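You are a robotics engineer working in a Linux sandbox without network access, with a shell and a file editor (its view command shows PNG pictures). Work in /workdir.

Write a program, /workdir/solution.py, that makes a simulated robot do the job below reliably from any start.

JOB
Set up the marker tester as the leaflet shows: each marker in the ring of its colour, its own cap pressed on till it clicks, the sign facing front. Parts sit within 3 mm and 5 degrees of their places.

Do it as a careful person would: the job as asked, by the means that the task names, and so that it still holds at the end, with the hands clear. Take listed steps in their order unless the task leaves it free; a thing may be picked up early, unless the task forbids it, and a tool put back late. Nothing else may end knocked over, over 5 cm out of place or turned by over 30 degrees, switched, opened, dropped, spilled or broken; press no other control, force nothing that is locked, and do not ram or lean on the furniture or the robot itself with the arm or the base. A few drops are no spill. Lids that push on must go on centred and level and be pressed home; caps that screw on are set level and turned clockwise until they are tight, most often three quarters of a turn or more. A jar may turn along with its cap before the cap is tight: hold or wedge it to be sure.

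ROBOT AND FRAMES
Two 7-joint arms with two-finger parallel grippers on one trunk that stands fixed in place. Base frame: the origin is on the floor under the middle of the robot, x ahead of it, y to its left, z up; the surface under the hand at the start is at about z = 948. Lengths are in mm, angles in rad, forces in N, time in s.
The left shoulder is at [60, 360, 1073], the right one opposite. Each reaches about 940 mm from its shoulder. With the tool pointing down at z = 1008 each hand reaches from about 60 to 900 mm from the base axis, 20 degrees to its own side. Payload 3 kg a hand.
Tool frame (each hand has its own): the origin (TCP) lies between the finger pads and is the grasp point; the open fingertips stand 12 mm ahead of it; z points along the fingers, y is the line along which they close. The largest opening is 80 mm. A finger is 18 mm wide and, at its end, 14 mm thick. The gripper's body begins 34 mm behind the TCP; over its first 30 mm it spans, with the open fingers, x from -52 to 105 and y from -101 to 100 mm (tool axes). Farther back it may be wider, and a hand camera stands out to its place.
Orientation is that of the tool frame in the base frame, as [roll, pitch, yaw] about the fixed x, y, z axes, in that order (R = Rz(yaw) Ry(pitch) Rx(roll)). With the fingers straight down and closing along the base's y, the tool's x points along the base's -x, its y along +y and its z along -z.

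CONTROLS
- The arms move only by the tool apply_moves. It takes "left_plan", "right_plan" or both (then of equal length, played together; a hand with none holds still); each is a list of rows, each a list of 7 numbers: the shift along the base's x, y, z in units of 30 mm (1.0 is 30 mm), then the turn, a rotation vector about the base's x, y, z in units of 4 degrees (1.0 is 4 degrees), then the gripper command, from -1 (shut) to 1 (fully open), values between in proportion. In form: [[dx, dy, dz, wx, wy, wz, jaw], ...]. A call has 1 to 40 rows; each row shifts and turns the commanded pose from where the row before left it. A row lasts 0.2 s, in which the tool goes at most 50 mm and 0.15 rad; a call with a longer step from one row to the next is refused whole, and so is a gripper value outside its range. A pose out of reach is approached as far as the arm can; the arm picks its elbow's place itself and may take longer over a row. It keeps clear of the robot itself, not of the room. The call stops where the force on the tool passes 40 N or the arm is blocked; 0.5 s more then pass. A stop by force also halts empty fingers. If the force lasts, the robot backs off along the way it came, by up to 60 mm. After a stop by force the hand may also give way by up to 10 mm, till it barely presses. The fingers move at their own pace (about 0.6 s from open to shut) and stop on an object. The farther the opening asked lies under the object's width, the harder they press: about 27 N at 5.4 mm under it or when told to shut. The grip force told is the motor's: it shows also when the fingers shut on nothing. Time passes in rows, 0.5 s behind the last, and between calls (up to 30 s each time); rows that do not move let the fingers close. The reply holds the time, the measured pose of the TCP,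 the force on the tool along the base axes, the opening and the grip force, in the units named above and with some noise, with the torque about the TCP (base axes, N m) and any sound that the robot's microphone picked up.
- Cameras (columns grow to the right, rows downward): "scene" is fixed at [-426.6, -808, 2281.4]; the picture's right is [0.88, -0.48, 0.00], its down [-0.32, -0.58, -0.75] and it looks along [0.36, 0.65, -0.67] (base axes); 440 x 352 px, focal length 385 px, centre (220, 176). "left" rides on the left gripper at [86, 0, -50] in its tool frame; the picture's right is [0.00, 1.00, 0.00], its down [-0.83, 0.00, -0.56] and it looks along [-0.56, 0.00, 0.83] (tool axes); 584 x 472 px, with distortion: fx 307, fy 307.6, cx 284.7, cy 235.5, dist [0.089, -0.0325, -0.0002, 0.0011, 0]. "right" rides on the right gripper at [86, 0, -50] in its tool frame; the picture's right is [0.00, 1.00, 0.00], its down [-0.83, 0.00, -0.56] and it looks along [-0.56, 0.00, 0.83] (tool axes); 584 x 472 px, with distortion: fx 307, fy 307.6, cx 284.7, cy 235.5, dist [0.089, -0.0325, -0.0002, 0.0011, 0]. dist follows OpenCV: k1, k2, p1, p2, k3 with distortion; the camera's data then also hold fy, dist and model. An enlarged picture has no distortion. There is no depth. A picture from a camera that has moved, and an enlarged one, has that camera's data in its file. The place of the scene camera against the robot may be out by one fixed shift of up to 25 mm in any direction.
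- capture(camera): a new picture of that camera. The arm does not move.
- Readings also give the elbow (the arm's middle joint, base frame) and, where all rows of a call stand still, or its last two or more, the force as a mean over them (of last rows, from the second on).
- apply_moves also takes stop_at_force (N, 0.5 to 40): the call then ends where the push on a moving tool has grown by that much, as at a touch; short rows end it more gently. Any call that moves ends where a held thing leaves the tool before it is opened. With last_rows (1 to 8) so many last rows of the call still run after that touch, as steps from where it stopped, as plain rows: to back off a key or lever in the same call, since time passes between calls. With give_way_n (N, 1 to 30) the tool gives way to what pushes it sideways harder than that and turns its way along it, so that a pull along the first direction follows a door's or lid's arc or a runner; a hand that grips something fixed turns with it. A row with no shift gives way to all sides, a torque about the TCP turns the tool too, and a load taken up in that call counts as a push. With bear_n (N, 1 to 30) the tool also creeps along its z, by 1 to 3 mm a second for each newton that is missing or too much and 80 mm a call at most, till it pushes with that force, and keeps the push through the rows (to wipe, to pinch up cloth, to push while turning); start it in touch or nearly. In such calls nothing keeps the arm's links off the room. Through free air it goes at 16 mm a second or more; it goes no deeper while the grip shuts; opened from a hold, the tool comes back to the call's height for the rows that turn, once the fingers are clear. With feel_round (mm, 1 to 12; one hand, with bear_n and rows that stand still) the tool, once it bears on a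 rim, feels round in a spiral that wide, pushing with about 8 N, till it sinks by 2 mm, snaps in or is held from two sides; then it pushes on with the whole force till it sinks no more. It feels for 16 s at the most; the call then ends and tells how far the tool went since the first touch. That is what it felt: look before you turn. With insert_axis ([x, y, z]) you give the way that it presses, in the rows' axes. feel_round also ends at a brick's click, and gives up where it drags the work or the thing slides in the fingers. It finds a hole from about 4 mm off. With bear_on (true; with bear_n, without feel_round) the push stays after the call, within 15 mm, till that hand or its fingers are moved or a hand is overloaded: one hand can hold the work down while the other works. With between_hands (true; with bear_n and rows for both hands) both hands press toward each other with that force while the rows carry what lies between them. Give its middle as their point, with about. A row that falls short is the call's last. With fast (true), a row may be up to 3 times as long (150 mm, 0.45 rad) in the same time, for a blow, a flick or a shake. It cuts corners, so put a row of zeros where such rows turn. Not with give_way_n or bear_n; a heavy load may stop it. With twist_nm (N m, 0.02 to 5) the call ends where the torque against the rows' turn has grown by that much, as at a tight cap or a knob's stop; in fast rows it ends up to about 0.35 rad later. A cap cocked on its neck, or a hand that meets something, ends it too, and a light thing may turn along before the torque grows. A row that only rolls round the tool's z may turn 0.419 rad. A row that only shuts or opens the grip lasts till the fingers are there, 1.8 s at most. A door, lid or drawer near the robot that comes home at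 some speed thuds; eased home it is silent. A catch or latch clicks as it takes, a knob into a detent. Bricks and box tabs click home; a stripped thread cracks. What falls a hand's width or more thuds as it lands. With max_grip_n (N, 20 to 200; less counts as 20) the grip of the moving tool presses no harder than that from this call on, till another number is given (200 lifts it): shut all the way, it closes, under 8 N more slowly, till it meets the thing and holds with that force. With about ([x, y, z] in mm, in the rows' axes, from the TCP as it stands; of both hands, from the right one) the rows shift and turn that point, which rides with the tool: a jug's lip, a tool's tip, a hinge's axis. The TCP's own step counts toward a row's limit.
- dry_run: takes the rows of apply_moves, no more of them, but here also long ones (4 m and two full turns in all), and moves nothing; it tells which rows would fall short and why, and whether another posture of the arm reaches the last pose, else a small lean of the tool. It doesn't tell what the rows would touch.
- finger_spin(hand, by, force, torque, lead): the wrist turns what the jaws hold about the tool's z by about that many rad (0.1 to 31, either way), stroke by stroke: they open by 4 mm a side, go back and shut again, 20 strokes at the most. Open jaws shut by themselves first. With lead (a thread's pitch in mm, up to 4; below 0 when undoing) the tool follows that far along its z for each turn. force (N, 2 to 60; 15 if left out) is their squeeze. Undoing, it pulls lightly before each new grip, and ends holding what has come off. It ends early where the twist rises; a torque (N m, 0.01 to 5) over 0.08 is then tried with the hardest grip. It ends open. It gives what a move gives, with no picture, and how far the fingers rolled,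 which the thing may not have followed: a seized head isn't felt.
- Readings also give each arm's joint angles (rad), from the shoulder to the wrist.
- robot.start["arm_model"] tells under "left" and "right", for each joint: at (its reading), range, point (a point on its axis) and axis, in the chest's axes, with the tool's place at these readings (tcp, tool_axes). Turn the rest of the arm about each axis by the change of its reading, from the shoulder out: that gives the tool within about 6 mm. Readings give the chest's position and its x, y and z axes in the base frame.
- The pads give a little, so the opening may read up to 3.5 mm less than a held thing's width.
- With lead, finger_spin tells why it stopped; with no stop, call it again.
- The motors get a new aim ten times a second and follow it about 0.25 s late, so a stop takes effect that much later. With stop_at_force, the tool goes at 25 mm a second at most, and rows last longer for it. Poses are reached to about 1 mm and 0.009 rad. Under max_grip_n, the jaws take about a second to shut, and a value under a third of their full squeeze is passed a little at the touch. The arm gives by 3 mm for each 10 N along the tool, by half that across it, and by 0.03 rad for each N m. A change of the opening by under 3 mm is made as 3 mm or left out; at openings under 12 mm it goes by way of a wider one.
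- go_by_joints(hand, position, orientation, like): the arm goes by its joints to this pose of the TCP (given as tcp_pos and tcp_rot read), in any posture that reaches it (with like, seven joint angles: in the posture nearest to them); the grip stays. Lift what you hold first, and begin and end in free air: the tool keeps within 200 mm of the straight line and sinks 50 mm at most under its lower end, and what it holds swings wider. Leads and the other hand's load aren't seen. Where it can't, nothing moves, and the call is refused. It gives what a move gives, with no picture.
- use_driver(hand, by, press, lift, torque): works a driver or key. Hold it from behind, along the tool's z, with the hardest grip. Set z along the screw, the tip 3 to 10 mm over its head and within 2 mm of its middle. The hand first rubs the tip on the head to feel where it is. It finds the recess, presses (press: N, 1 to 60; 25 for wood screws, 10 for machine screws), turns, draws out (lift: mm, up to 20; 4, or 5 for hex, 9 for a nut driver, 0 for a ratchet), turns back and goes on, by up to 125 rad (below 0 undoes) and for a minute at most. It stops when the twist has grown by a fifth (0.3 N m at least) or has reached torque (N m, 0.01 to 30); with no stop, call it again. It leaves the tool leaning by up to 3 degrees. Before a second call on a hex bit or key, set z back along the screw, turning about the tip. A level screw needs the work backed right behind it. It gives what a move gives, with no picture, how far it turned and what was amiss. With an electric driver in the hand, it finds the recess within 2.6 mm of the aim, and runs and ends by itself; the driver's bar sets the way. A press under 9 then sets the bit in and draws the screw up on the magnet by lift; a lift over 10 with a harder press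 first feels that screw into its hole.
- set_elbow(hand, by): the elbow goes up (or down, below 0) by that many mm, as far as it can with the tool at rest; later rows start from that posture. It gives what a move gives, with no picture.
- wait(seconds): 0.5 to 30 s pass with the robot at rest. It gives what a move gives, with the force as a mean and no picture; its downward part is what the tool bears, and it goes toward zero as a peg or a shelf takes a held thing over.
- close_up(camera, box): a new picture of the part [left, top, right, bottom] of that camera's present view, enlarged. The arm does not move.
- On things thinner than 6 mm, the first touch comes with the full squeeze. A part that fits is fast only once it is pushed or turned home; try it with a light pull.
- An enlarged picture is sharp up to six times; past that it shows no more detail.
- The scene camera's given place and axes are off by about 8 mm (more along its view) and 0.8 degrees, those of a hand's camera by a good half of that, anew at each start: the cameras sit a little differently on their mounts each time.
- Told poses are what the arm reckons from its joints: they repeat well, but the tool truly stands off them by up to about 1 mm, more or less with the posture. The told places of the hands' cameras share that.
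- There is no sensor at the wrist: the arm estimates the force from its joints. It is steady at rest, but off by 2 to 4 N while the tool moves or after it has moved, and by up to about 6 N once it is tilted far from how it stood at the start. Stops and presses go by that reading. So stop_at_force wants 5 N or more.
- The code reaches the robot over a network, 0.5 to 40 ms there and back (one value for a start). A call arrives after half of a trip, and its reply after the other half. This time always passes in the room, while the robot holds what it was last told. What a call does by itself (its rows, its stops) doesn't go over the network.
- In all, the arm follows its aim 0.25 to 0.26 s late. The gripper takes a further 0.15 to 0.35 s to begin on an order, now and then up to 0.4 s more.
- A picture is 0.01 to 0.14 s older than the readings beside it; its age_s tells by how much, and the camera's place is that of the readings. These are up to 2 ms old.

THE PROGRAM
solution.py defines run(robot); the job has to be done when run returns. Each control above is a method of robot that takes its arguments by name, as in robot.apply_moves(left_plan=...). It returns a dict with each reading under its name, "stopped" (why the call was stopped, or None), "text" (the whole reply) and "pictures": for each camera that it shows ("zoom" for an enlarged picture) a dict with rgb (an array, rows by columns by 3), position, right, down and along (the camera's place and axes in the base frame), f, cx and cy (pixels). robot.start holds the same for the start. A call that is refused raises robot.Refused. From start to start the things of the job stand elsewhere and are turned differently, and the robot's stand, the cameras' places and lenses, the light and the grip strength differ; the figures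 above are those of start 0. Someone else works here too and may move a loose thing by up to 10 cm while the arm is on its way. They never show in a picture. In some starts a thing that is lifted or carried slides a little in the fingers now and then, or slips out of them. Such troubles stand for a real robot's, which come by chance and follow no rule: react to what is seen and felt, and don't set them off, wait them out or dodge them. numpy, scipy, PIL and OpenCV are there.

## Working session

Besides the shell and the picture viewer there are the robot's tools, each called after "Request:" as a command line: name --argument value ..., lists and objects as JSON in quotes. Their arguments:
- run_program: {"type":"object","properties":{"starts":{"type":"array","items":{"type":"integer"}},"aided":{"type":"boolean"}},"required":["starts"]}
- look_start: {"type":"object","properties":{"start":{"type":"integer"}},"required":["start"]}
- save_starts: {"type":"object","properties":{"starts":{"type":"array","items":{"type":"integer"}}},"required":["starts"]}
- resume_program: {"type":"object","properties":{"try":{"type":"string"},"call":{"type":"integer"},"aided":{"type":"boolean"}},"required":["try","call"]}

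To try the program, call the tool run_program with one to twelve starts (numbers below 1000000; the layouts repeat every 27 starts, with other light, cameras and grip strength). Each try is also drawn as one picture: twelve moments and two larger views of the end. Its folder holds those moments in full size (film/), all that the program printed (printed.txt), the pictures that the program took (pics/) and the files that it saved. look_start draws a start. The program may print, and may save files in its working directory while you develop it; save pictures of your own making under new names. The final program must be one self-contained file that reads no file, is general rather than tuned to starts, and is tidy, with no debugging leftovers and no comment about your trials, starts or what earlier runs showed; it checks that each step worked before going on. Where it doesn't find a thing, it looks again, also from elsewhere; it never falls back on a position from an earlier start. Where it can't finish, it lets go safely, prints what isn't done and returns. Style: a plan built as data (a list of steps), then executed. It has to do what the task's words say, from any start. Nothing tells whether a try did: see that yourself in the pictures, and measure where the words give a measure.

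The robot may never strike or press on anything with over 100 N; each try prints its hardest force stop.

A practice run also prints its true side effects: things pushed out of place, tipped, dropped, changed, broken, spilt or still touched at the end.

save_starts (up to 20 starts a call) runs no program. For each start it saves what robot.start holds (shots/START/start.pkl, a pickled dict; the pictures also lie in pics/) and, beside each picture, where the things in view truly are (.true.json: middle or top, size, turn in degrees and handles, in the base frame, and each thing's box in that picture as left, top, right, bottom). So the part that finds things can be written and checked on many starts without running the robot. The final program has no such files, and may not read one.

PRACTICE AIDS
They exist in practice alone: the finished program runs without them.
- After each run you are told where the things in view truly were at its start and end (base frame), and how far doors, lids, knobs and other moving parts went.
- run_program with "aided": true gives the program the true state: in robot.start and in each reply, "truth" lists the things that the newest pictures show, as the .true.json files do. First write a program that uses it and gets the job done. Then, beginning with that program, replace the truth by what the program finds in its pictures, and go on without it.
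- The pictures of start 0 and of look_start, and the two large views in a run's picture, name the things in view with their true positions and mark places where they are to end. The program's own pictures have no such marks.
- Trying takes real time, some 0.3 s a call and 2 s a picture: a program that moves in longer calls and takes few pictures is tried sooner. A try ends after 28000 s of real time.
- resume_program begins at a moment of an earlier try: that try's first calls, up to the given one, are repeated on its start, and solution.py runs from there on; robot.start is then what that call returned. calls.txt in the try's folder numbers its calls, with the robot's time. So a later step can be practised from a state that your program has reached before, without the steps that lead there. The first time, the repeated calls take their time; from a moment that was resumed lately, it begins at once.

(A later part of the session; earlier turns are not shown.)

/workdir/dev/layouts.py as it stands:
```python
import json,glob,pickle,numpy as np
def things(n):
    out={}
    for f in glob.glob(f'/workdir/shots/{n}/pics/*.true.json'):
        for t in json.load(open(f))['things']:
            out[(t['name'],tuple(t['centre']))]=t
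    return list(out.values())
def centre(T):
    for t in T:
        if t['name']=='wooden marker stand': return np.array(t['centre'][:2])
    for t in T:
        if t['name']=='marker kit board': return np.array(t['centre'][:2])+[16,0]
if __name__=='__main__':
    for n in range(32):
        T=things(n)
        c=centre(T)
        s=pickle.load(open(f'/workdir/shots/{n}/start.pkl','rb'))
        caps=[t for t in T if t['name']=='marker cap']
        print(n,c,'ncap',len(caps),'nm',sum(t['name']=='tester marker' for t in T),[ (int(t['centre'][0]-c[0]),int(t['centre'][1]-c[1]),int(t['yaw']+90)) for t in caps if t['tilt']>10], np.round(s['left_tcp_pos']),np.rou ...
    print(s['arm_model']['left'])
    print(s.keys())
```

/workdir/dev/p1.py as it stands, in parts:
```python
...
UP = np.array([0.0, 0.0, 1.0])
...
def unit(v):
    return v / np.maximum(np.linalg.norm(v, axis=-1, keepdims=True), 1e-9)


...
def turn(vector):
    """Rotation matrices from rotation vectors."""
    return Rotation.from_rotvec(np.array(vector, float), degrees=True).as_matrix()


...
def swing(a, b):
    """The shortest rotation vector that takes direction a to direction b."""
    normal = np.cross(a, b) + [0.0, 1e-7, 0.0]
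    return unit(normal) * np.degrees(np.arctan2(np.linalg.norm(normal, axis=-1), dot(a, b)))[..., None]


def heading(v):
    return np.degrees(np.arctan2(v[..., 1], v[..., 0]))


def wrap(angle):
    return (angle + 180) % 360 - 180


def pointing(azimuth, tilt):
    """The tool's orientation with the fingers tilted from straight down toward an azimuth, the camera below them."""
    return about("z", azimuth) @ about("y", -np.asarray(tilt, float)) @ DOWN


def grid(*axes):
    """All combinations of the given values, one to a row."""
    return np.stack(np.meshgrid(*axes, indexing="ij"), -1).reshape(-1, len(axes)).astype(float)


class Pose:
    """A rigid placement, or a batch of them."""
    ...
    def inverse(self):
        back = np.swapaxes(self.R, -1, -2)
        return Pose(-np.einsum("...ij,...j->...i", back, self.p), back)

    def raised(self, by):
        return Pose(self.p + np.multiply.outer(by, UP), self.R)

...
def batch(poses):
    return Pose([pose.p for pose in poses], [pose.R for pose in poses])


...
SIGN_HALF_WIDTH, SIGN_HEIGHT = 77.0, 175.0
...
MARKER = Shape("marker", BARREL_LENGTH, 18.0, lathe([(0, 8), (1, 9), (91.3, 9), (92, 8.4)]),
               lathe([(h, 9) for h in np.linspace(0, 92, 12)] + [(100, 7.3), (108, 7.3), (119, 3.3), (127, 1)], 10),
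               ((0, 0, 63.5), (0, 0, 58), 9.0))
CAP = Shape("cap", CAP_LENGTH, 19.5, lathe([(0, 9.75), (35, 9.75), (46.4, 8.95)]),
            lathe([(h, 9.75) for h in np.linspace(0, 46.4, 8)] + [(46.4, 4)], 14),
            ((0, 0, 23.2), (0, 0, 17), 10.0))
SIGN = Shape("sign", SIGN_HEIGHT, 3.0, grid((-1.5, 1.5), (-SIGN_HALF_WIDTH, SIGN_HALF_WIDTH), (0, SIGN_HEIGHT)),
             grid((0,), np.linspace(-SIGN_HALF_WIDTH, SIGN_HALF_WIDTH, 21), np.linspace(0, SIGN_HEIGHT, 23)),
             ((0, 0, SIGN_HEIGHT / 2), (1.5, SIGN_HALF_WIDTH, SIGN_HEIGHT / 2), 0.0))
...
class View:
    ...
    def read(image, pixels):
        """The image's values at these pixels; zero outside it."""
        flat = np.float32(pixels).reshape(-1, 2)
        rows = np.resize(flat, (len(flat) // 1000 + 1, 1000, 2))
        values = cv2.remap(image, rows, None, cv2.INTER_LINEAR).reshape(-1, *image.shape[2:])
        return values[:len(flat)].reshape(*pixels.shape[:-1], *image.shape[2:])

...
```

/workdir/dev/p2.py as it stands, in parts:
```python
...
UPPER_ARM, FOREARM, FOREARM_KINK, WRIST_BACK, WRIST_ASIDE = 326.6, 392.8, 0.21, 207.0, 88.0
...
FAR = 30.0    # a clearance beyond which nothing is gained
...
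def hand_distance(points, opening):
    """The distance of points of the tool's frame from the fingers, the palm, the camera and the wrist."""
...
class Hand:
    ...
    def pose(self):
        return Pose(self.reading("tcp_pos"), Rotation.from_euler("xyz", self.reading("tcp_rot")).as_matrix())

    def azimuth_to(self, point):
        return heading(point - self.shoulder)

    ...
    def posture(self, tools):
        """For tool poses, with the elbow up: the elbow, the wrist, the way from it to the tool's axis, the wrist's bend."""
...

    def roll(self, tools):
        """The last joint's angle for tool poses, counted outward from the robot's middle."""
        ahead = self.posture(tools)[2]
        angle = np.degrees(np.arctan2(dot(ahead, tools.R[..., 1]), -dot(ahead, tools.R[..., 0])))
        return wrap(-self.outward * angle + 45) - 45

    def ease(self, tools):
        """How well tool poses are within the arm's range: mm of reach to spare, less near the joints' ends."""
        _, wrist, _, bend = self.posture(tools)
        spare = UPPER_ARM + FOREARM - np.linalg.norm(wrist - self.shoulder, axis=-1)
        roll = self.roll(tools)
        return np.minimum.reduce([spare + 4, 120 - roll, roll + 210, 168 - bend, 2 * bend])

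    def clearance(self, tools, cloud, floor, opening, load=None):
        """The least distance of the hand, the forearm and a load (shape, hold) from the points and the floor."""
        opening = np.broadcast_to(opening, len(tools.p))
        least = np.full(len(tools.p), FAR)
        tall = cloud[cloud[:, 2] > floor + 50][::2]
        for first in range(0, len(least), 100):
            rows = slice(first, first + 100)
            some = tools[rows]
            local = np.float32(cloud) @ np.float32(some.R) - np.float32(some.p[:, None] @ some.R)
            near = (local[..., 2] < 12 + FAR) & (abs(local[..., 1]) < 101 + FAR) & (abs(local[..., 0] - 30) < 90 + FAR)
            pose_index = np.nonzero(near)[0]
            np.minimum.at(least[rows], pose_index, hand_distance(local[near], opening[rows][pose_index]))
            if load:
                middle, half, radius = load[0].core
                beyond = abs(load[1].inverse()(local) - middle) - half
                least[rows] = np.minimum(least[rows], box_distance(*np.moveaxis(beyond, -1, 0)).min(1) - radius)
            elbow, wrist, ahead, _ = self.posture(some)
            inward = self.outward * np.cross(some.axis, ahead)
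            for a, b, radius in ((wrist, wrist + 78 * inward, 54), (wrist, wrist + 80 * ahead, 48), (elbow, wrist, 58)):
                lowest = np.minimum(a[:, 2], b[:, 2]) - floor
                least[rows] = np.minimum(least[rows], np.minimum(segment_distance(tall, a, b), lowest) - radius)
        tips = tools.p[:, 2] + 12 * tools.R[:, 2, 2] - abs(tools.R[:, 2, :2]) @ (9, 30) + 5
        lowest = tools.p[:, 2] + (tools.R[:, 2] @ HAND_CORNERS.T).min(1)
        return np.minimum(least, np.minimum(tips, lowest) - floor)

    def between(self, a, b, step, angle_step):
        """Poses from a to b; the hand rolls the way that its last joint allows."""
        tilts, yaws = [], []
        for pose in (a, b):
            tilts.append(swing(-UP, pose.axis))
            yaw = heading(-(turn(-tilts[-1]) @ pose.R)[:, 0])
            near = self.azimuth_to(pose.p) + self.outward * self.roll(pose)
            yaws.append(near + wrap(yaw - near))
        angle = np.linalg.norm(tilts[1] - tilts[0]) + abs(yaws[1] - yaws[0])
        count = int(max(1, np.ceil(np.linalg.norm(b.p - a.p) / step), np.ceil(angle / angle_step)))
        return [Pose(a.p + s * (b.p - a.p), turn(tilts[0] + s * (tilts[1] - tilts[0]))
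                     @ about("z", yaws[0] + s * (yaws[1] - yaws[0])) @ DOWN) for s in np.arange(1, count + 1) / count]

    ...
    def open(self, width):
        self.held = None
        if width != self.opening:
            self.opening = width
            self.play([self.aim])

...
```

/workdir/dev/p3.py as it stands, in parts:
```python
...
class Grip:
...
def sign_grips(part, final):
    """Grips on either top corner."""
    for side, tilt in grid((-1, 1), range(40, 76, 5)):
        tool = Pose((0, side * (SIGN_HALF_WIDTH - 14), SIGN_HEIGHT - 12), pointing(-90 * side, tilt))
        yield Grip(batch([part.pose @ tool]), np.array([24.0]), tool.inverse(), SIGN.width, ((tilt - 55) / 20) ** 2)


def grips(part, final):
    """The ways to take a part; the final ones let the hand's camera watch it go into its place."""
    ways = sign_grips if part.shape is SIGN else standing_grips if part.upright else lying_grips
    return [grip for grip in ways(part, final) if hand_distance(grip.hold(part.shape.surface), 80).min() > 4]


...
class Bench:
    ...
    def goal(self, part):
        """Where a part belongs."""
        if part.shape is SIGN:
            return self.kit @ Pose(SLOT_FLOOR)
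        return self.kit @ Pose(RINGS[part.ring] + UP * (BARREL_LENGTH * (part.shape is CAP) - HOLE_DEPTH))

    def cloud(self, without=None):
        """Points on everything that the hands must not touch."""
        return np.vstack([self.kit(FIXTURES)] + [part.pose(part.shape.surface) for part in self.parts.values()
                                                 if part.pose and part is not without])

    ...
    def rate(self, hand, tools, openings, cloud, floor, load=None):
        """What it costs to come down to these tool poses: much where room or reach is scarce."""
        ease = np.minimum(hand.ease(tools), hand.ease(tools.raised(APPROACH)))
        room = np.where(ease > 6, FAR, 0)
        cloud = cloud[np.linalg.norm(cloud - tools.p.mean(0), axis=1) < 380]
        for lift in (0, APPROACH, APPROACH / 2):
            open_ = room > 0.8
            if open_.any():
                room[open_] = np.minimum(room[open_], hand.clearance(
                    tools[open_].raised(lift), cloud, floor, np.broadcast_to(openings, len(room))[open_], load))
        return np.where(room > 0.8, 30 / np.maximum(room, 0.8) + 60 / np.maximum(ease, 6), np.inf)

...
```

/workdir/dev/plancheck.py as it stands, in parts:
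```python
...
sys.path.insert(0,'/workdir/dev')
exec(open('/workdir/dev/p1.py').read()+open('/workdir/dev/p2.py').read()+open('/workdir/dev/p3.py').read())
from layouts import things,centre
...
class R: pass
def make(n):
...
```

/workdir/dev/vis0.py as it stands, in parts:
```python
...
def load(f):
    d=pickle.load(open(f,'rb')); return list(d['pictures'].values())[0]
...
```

```bash
cd /workdir; cat > /tmp/an3.py <<'E'
import sys,re
sys.path.insert(0,'/workdir/dev')
from plancheck import *
b=make(0); H={h.side:h for h in b.hands}
D=pickle.load(open('runs/009_start0/dry.pkl','rb'))
rows=[]
for side,p,R_,e,em,n,text in D:
    h=H[side]; T=Pose(p,R_)
    _,w,_,bend=h.posture(T); sp=UPPER_ARM+FOREARM-np.linalg.norm(w-h.shoulder); roll=h.roll(T)
    tl=np.degrees(np.arcsin(-R_[2,0])); az=heading(-R_[:,0])
    rel=wrap(h.outward*(az-h.azimuth_to(p))+45)-45
    why=re.findall(r'row \d+: ([^;]*); short by ([\d.]+) mm and ([\d.]+)',text)
    rows.append((rel,roll,tl,sp,bend,'every row' in text,why[-1:],n))
for r in sorted(rows):
    if r[3]>0 and (r[0]>92 or r[0]<-185 or not r[5]): print('rel%4d roll%4d tilt%3d sp%3d bend%3d'%r[:5],r[5:])
E
python3 /tmp/an3.py
```

```text
rel-223 roll 109 tilt-42 sp120 bend 48 (True, [], 14)
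rel-221 roll 124 tilt-24 sp 88 bend 54 (True, [], 12)
rel-221 roll-216 tilt 21 sp 32 bend 91 (True, [], 24)
rel-221 roll 124 tilt-16 sp200 bend 39 (True, [], 12)
rel-219 roll-217 tilt 28 sp 11 bend114 (True, [], 24)
rel-217 roll 125 tilt-33 sp 56 bend 49 (True, [], 12)
rel-216 roll-210 tilt 35 sp 54 bend107 (True, [], 23)
rel-211 roll-209 tilt 16 sp  5 bend102 (True, [], 21)
rel-210 roll-216 tilt-13 sp 50 bend 54 (True, [], 23)
rel-210 roll 127 tilt-23 sp212 bend 27 (True, [], 12)
rel-210 roll 123 tilt-44 sp 78 bend 38 (True, [], 14)
rel-208 roll-208 tilt  0 sp 45 bend 86 (True, [], 18)
rel-207 roll-220 tilt-27 sp149 bend 45 (True, [], 23)
rel-205 roll-215 tilt-18 sp184 bend 40 (True, [], 20)
rel-205 roll-203 tilt 11 sp115 bend 89 (True, [], 20)
rel-203 roll-202 tilt 29 sp 27 bend119 (True, [], 21)
rel-203 roll-216 tilt-37 sp 48 bend 43 (True, [], 24)
rel-202 roll-205 tilt 65 sp  0 bend143 (True, [], 25)
rel-202 roll-197 tilt 27 sp111 bend 95 (True, [], 21)
rel-199 roll-198 tilt  8 sp 50 bend 79 (True, [], 19)
rel-199 roll-210 tilt-28 sp186 bend 42 (True, [], 19)
rel-197 roll-197 tilt 31 sp  5 bend120 (True, [], 23)
rel-197 roll-212 tilt-34 sp 47 bend 30 (True, [], 23)
rel-197 roll-194 tilt 28 sp 97 bend102 (True, [], 21)
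rel-195 roll 119 tilt-46 sp139 bend 13 (True, [], 15)
rel-195 roll-194 tilt  9 sp 65 bend 84 (True, [], 19)
rel-194 roll-209 tilt-39 sp 31 bend 30 (True, [], 23)
rel-194 roll-193 tilt  6 sp167 bend 73 (True, [], 19)
rel-194 roll-198 tilt-19 sp 76 bend 49 (True, [], 21)
rel-193 roll-191 tilt 40 sp 37 bend116 (True, [], 22)
rel-193 roll-195 tilt-11 sp 75 bend 57 (True, [], 18)
rel-192 roll-203 tilt-31 sp199 bend 32 (True, [], 20)
rel-192 roll-205 tilt-40 sp 35 bend 29 (True, [], 23)
rel-192 roll-197 tilt-22 sp154 bend 41 (True, [], 21)
rel-191 roll-191 tilt  0 sp 35 bend 83 (True, [], 20)
rel-190 roll-194 tilt-22 sp100 bend 55 (True, [], 19)
rel-190 roll-190 tilt  9 sp 32 bend 97 (True, [], 19)
rel-190 roll-206 tilt-40 sp161 bend 20 (True, [], 22)
rel-189 roll-192 tilt-25 sp  4 bend 56 (True, [], 22)
rel-189 roll-196 tilt-23 sp187 bend 26 (True, [], 18)
rel-188 roll-187 tilt  8 sp112 bend 87 (True, [], 19)
rel-187 roll-187 tilt -5 sp148 bend 63 (True, [], 17)
rel-186 roll-191 tilt-34 sp102 bend 30 (True, [], 21)
rel-186 roll-194 tilt-33 sp241 bend 19 (True, [], 20)
rel  -1 roll-191 tilt 55 sp 80 bend  9 (False, [('joint 7 at its end (1 is at the shoulder)', '10.0', '0.175')], 38)
rel   9 roll-204 tilt 53 sp 43 bend 12 (False, [('joint 7 at its end (1 is at the shoulder)', '11.0', '0.157')], 36)
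rel  83 roll  99 tilt 67 sp 13 bend 94 (False, [('the arm would meet the other arm', '44.0', '0.14')], 9)
rel  92 roll 105 tilt 27 sp 34 bend 80 (True, [], 8)
rel  93 roll  84 tilt-15 sp122 bend 75 (True, [], 8)
rel  93 roll 111 tilt 43 sp109 bend 90 (True, [], 11)
rel  93 roll 112 tilt 66 sp 25 bend100 (True, [], 13)
rel  93 roll  83 tilt-16 sp 74 bend 67 (True, [], 7)
rel  94 roll  91 tilt -4 sp 19 bend 74 (True, [], 7)
rel  94 roll 116 tilt 53 sp107 bend 93 (True, [], 11)
rel  94 roll  84 tilt-26 sp 70 bend 85 (True, [], 9)
rel  95 roll  96 tilt  2 sp 37 bend 81 (True, [], 6)
rel  95 roll  93 tilt -3 sp176 bend 70 (True, [], 9)
rel  97 roll 109 tilt 34 sp 12 bend 89 (True, [], 9)
rel  97 roll 111 tilt 46 sp 24 bend 95 (True, [], 10)
rel  97 roll  85 tilt-26 sp 36 bend 78 (True, [], 10)
rel  97 roll  78 tilt-43 sp 15 bend 80 (True, [], 9)
rel  97 roll 127 tilt 58 sp142 bend 92 (True, [], 12)
rel  98 roll 107 tilt 22 sp108 bend 86 (True, [], 8)
rel  98 roll  90 tilt-10 sp 97 bend 63 (True, [], 9)
rel  98 roll 122 tilt 65 sp106 bend102 (True, [], 13)
rel  99 roll 123 tilt 39 sp141 bend 79 (True, [], 10)
rel  99 roll 114 tilt 43 sp 51 bend 93 (True, [], 12)
rel  99 roll 105 tilt 10 sp 57 bend 69 (True, [], 8)
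rel  99 roll 110 tilt 50 sp 36 bend103 (True, [], 10)
rel  99 roll 106 tilt 32 sp  2 bend 98 (True, [], 10)
rel 100 roll  91 tilt-14 sp 73 bend 70 (True, [], 8)
rel 100 roll  79 tilt-33 sp 82 bend 70 (True, [], 11)
rel 101 roll  91 tilt-15 sp190 bend 70 (True, [], 10)
rel 102 roll  98 tilt -5 sp 83 bend 66 (True, [], 7)
rel 102 roll 106 tilt 14 sp 26 bend 93 (True, [], 9)
rel 102 roll  92 tilt-16 sp 87 bend 68 (True, [], 10)
rel 102 roll 105 tilt  4 sp 87 bend 76 (True, [], 9)
rel 103 roll 119 tilt 54 sp 38 bend101 (True, [], 12)
rel 103 roll 124 tilt 54 sp112 bend 99 (True, [], 13)
rel 103 roll 115 tilt 40 sp 25 bend 96 (True, [], 11)
rel 104 roll  99 tilt -7 sp171 bend 72 (True, [], 9)
rel 105 roll  88 tilt-30 sp 51 bend 71 (True, [], 9)
rel 106 roll 100 tilt -8 sp 62 bend 68 (True, [], 8)
rel 106 roll 106 tilt  0 sp 94 bend 82 (True, [], 9)
rel 106 roll  90 tilt-24 sp 61 bend 64 (True, [], 8)
rel 106 roll  99 tilt -8 sp199 bend 57 (True, [], 9)
rel 106 roll 116 tilt 33 sp 53 bend 97 (True, [], 11)
rel 106 roll 110 tilt  5 sp 92 bend 64 (True, [], 7)
rel 107 roll 126 tilt 59 sp 39 bend102 (True, [], 13)
rel 107 roll 108 tilt  2 sp 32 bend 85 (True, [], 9)
rel 107 roll 110 tilt  7 sp 79 bend 83 (True, [], 8)
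rel 107 roll 123 tilt 56 sp 25 bend102 (True, [], 11)
rel 107 roll 105 tilt -2 sp119 bend 59 (True, [], 8)
rel 108 roll 113 tilt 15 sp 19 bend 88 (True, [], 11)
rel 108 roll  97 tilt-14 sp205 bend 60 (True, [], 9)
rel 108 roll 117 tilt 20 sp 68 bend 85 (True, [], 11)
rel 109 roll 110 tilt  5 sp 50 bend 90 (True, [], 9)
rel 109 roll 120 tilt 28 sp 84 bend 88 (True, [], 11)
rel 109 roll 108 tilt -3 sp 25 bend 89 (True, [], 9)
rel 109 roll  87 tilt-35 sp146 bend 69 (True, [], 11)
rel 110 roll  92 tilt-35 sp 85 bend 73 (True, [], 12)
rel 110 roll 110 tilt  0 sp 21 bend 89 (True, [], 8)
rel 110 roll  91 tilt-38 sp 78 bend 73 (True, [], 11)
rel 110 roll 123 tilt 43 sp 79 bend102 (True, [], 12)
rel 111 roll  87 tilt-40 sp156 bend 71 (True, [], 11)
rel 111 roll  92 tilt-48 sp 14 bend 77 (True, [], 12)
rel 111 roll 109 tilt -5 sp 17 bend 76 (True, [], 9)
rel 112 roll 108 tilt -7 sp 71 bend 77 (True, [], 8)
rel 112 roll 117 tilt 18 sp  4 bend 92 (True, [], 8)
rel 112 roll  91 tilt-29 sp194 bend 64 (True, [], 11)
rel 113 roll 105 tilt-21 sp  1 bend 78 (True, [], 10)
rel 113 roll 107 tilt-16 sp 34 bend 79 (True, [], 10)
rel 114 roll 111 tilt -7 sp 68 bend 80 (True, [], 9)
rel 114 roll 124 tilt 32 sp 38 bend 95 (True, [], 11)
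rel 114 roll 114 tilt -1 sp  2 bend 93 (True, [], 8)
rel 114 roll 123 tilt 51 sp 36 bend112 (True, [], 12)
rel 114 roll 107 tilt-18 sp 60 bend 76 (True, [], 9)
rel 114 roll  75 tilt-39 sp151 bend 51 (True, [], 11)
rel 116 roll 125 tilt 45 sp 28 bend108 (True, [], 13)
rel 116 roll 113 tilt-12 sp  2 bend 81 (True, [], 9)
rel 117 roll 113 tilt-10 sp 25 bend 73 (True, [], 9)
rel 117 roll 124 tilt 57 sp 19 bend117 (True, [], 14)
rel 117 roll 115 tilt -5 sp 27 bend 73 (True, [], 9)
rel 118 roll 111 tilt-15 sp 25 bend 70 (True, [], 9)
rel 119 roll 115 tilt -6 sp 96 bend 68 (True, [], 11)
rel 122 roll  91 tilt-46 sp 29 bend 58 (True, [], 12)
rel 122 roll-223 tilt 44 sp 61 bend 99 (True, [], 25)
rel 122 roll 127 tilt 16 sp 67 bend 90 (True, [], 10)
rel 122 roll 121 tilt -1 sp 88 bend 64 (True, [], 10)
rel 123 roll 111 tilt-22 sp 51 bend 64 (True, [], 10)
rel 123 roll  93 tilt-37 sp228 bend 55 (True, [], 12)
rel 123 roll 132 tilt 31 sp 77 bend 97 (True, [], 12)
rel 123 roll  79 tilt-48 sp118 bend 50 (True, [], 12)
rel 124 roll  91 tilt-28 sp232 bend 40 (True, [], 12)
rel 124 roll 103 tilt-30 sp 78 bend 54 (True, [], 11)
rel 125 roll  89 tilt-31 sp187 bend 40 (True, [], 11)
rel 126 roll 126 tilt  0 sp 11 bend 86 (True, [], 10)
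rel 126 roll 133 tilt 31 sp 37 bend103 (True, [], 11)
rel 128 roll 110 tilt-29 sp 26 bend 56 (True, [], 10)
rel 128 roll  83 tilt-42 sp188 bend 43 (True, [], 13)
rel 128 roll  85 tilt-43 sp186 bend 44 (True, [], 13)
rel 128 roll 123 tilt-12 sp 71 bend 69 (True, [], 11)
rel 129 roll 123 tilt -9 sp222 bend 59 (True, [], 11)
rel 129 roll 101 tilt-38 sp 92 bend 50 (True, [], 12)
rel 130 roll  96 tilt-43 sp 66 bend 47 (True, [], 12)
rel 131 roll 118 tilt-19 sp 86 bend 51 (True, [], 12)
rel 132 roll 121 tilt-16 sp204 bend 56 (True, [], 11)
rel 134 roll-215 tilt 32 sp 75 bend 94 (True, [], 25)
rel 134 roll 109 tilt-48 sp 34 bend 54 (True, [], 12)
rel 134 roll 133 tilt -1 sp 59 bend 68 (True, [], 11)
```

```bash
cd /workdir; python3 - <<'E'
s=open('dev/p2.py').read()
a=s.index('    def roll(self'); b=s.index('    def clearance(self')
s=s[:a]+'''    def roll(self, tools):
        """How far tool poses are turned about the fingers from the arm's own direction, counted outward."""
        yaw = heading(-(turn(swing(tools.axis, -UP)) @ tools.R)[..., 0])
        return wrap(self.outward * (yaw - self.azimuth_to(tools.p)) + 45) - 45

    def ease(self, tools):
        """How well tool poses are within the arm's range: mm of reach to spare, less near the joints' ends."""
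        _, wrist, _, bend = self.posture(tools)
        spare = UPPER_ARM + FOREARM + 4 - np.linalg.norm(wrist - self.shoulder, axis=-1)
        roll = self.roll(tools)
        return np.minimum.reduce([spare, 115 - roll, roll + 210, 168 - bend])

'''+s[b:]
a=s.index('        tilts, yaws = [], []'); b=s.index('        angle = np.linalg.norm(tilts[1]')
s=s[:a]+'''        tilts = [swing(-UP, pose.axis) for pose in (a, b)]
        yaws = [self.azimuth_to(pose.p) + self.outward * self.roll(pose) for pose in (a, b)]
'''+s[b:]
open('dev/p2.py','w').write(s)
s=open('dev/p3.py').read()
s=s.replace('''    for side, tilt in grid((-1, 1), range(40, 76, 5)):
        tool = Pose((0, side * (SIGN_HALF_WIDTH - 14), SIGN_HEIGHT - 12), pointing(-90 * side, tilt))
        yield Grip(batch([part.pose @ tool]), np.array([24.0]), tool.inverse(), SIGN.width, ((tilt - 55) / 20) ** 2)''',
'''    for side, height, tilt in grid((-1, 1), (163, 140, 120), range(40, 81, 5)):
        tool = Pose((0, side * (SIGN_HALF_WIDTH - 12), height), pointing(-90 * side, tilt))
        yield Grip(batch([part.pose @ tool]), np.array([24.0]), tool.inverse(), SIGN.width,
                   ((tilt - 55) / 20) ** 2 + (163 - height) / 30)''').replace("Grips on either top corner.","Grips on the upper part of either side.")
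s=s.replace('''        return np.where(room > 0.8, 30 / np.maximum(room, 0.8) + 60 / np.maximum(ease, 6), np.inf)''',
'''        sideways = np.cross(unit(tools.p - hand.shoulder), tools.axis)[:, 2]
        return np.where(room > 0.8, 30 / np.maximum(room, 0.8) + 40 / np.maximum(ease, 3) + 6 * sideways ** 2, np.inf)''').replace("np.where(ease > 6, FAR, 0)","np.where(ease > 3, FAR, 0)")
open('dev/p3.py','w').write(s)
E
cat > /tmp/an4.py <<'E'
import sys,re
sys.path.insert(0,'/workdir/dev')
from plancheck import *
for n in (2,1):
    b=make(n)
    for r in range(3): b.parts[MARKER,r].pose=b.goal(b.parts[MARKER,r])
    for r in (1,2): b.parts[CAP,r].pose=b.goal(b.parts[CAP,r])
    part=b.parts[CAP,0]; res=[]
    for g in grips(part,False):
        for h in b.hands:
            e=np.minimum(h.ease(g.tools),h.ease(g.tools.raised(45)))
            rooms=np.array([h.clearance(g.tools.raised(l),b.cloud(part),959,g.openings) for l in (0,22,45)])
            for i in range(len(e)):
                T=g.tools[i]
                res.append((min(rooms[:,i].min(),e[i]/2),h.side,round(e[i]),np.round(rooms[:,i],1),round(heading(-T.R[:,0])),round(np.degrees(np.arcsin(-T.R[2,0]))),round(g.hold.inverse().p[2]),round(g.openings[i])))
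    res.sort(key=lambda r:-r[0])
    for r in res[:8]: print(r)
    print()
E
python3 /tmp/an4.py
```

```text
(np.float64(-0.2878093719482422), 'right', 28, array([-0.3, 10.4, 16.9]), 141, 0, 29, 28)
(np.float64(-0.2878093719482422), 'right', 28, array([-0.3, 10.4, 15.2]), -39, 0, 29, 28)
(np.float64(-0.32623291015625), 'right', 31, array([-0.3,  0.6, 15.7]), 126, 0, 35, 33)
(np.float64(-0.4737630832686932), 'right', -1, array([-0.1,  5.7, 13.2]), 141, 15, 35, 28)
(np.float64(-0.4737630832686932), 'right', -1, array([-0.1,  5.7, 13.2]), -39, -15, 35, 28)
(np.float64(-0.5035400390625), 'right', 2, array([-0.5,  6.3,  9.8]), 141, 15, 41, 28)
(np.float64(-0.5035400390625), 'right', 2, array([-0.5,  6.3,  9.8]), -39, -15, 41, 28)
(np.float64(-1.168212890625), 'right', 56, array([-1.2, 10.5, 16.5]), 156, -15, 5, 33)

(np.float64(1.6818297313562027), 'left', 3, array([ 3.4,  4.1, 18.8]), 126, -15, 35, 41)
(np.float64(1.0978317260742188), 'left', 3, array([ 1.1,  7.9, 13.8]), 126, -30, 35, 41)
(np.float64(1.0978317260742188), 'right', 7, array([ 1.1,  7.9, 13.8]), 126, -30, 35, 41)
(np.float64(0.13421630859375), 'left', 3, array([0.1, 4.5, 9.3]), 126, -30, 29, 41)
(np.float64(0.13421630859375), 'right', 10, array([0.1, 4.5, 9.3]), 126, -30, 29, 41)
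(np.float64(-0.08939650117838482), 'right', 0, array([ 3.4,  4.1, 18.8]), 126, -15, 35, 41)
(np.float64(-0.525634765625), 'left', 3, array([-0.5,  7.8, 21.3]), 126, -15, 29, 41)
(np.float64(-0.525634765625), 'right', 3, array([-0.5,  7.8, 21.3]), 126, -15, 29, 41)
```

```bash
cd /workdir; cat > /tmp/an5.py <<'E'
import sys,re
sys.path.insert(0,'/workdir/dev')
from plancheck import *
import matplotlib; matplotlib.use('Agg'); import matplotlib.pyplot as plt
fig,ax=plt.subplots(1,2,figsize=(16,9))
for a,n in zip(ax,(2,1)):
    b=make(n)
    for r in range(3): b.parts[MARKER,r].pose=b.goal(b.parts[MARKER,r])
    for r in (1,2): b.parts[CAP,r].pose=b.goal(b.parts[CAP,r])
    part=b.parts[CAP,0]; res=[]
    c=b.kit.inverse()(b.cloud()); c=c[np.argsort(c[:,2])]
    a.scatter(c[:,0],c[:,1],c=c[:,2],s=6,vmin=0,vmax=120,cmap='jet'); a.set_aspect(1); a.set_xlim(-150,200); a.set_ylim(-310,60); a.grid()
    cloud=b.cloud(part)
    for g in grips(part,False):
        T=g.tools[0]
        if abs(T.R[2,0])<.01:
            d=hand_distance(T.inverse()(cloud),g.openings[0]); i=d.argmin()
            print(n,round(heading(-T.R[:,0])),round(g.hold.inverse().p[2]),round(d[i],1),np.round(b.kit.inverse()(cloud[i])),np.round(T.inverse()(cloud[i])))
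plt.tight_layout(); plt.savefig('/tmp/m.png',dpi=80)
E
python3 /tmp/an5.py
```

```text
Traceback (most recent call last):
  File "/tmp/an5.py", line 4, in <module>
    import matplotlib; matplotlib.use('Agg'); import matplotlib.pyplot as plt
    ^^^^^^^^^^^^^^^^^
ModuleNotFoundError: No module named 'matplotlib'
```

```bash
cd /workdir; cat > /tmp/an5.py <<'E'
import sys,re
sys.path.insert(0,'/workdir/dev')
from plancheck import *
for n in (2,1):
    b=make(n)
    for r in range(3): b.parts[MARKER,r].pose=b.goal(b.parts[MARKER,r])
    for r in (1,2): b.parts[CAP,r].pose=b.goal(b.parts[CAP,r])
    part=b.parts[CAP,0]; res=[]
    cloud=b.cloud(part)
    for g in grips(part,False):
        T=g.tools[0]
        if abs(T.R[2,0])<.01:
            d=hand_distance(T.inverse()(cloud),g.openings[0]); i=d.argmin()
            print(n,round(heading(-T.R[:,0])),round(g.hold.inverse().p[2]),round(d[i],1),np.round(b.kit.inverse()(cloud[i])),np.round(T.inverse()(cloud[i])),b.right.clearance(batch([T]),cloud,959,g.openings[0]).round(1),b.right.ease(T).round())
E
python3 /tmp/an5.py
```

```text
2 141 5 -8.1 [137. -86.  78.] [ 17. -92. -63.] [-8.1] 23.0
2 -39 5 -8.1 [137. -86.  78.] [-17.  92. -63.] [-8.1] 23.0
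2 141 11 -8.1 [  46. -160.   13.] [-1. 23.  2.] [-8.1] 27.0
2 -39 11 -8.1 [  46. -160.   13.] [  1. -23.   2.] [-8.1] 27.0
2 141 17 -7.5 [  43. -155.   13.] [-0. 21.  2.] [-7.5] 30.0
2 -39 17 -7.5 [  43. -155.   13.] [  0. -21.   2.] [-7.5] 30.0
2 141 23 -4.6 [  44. -152.   13.] [ 4. 18.  2.] [-4.6] 33.0
2 -39 23 -4.6 [  44. -152.   13.] [ -4. -18.   2.] [-4.6] 33.0
2 141 29 -0.3 [ 58. -85.  55.] [-21. -43. -40.] [-0.3] 36.0
2 -39 29 -0.3 [ 58. -85.  55.] [ 21.  43. -40.] [-0.3] 36.0
2 141 35 -6.0 [ 58. -85.  55.] [-15. -43. -40.] [-6.] 40.0
2 -39 35 -6.0 [ 58. -85.  55.] [ 15.  43. -40.] [-6.] 40.0
2 141 41 -6.0 [ 51. -85.  55.] [-14. -38. -40.] [-6.] 43.0
2 -39 41 -6.0 [ 51. -85.  55.] [ 14.  38. -40.] [-6.] 43.0
2 51 23 -6.0 [-10. -85.  55.] [  0.  80. -40.] [-6.] 33.0
2 -129 23 -6.0 [-10. -85.  55.] [ -0. -80. -40.] [-6.] -3.0
1 -24 5 -6.0 [ 44. -85.  55.] [ 10.  83. -40.] [-6.] 17.0
1 156 5 -6.0 [ 44. -85.  55.] [-10. -83. -40.] [-6.] 17.0
1 -24 11 -6.0 [ 51. -85.  55.] [ 10.  86. -40.] [-6.] 14.0
1 156 11 -6.0 [ 51. -85.  55.] [-10. -86. -40.] [-6.] 14.0
1 -24 17 -6.0 [ 58. -85.  55.] [  9.  88. -40.] [-6.] 10.0
1 156 17 -6.0 [ 58. -85.  55.] [ -9. -88. -40.] [-6.] 10.0
1 -24 23 -7.7 [  44. -152.   13.] [ 1. 21.  2.] [-7.7] 6.0
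1 156 23 -7.7 [  44. -152.   13.] [ -1. -21.   2.] [-7.7] 6.0
1 -24 29 -7.7 [  52. -153.   14.] [-1. 24.  1.] [-7.7] 2.0
1 156 29 -7.7 [  52. -153.   14.] [  1. -24.   1.] [-7.7] 2.0
1 -24 35 -7.5 [  55. -155.   13.] [ 1. 23.  2.] [-7.5] -2.0
1 156 35 -7.5 [  55. -155.   13.] [ -1. -23.   2.] [-7.5] -2.0
1 -24 41 -2.3 [  37. -280.  103.] [-27. -99. -88.] [-2.3] -6.0
1 156 41 -2.3 [  37. -280.  103.] [ 27.  99. -88.] [-2.3] -6.0
1 -114 23 -3.0 [ -11. -155.   40.] [ -4. -50. -25.] [-3.] -10.0
1 66 23 -3.0 [ -11. -155.   40.] [  4.  50. -25.] [-3.] 6.0
```

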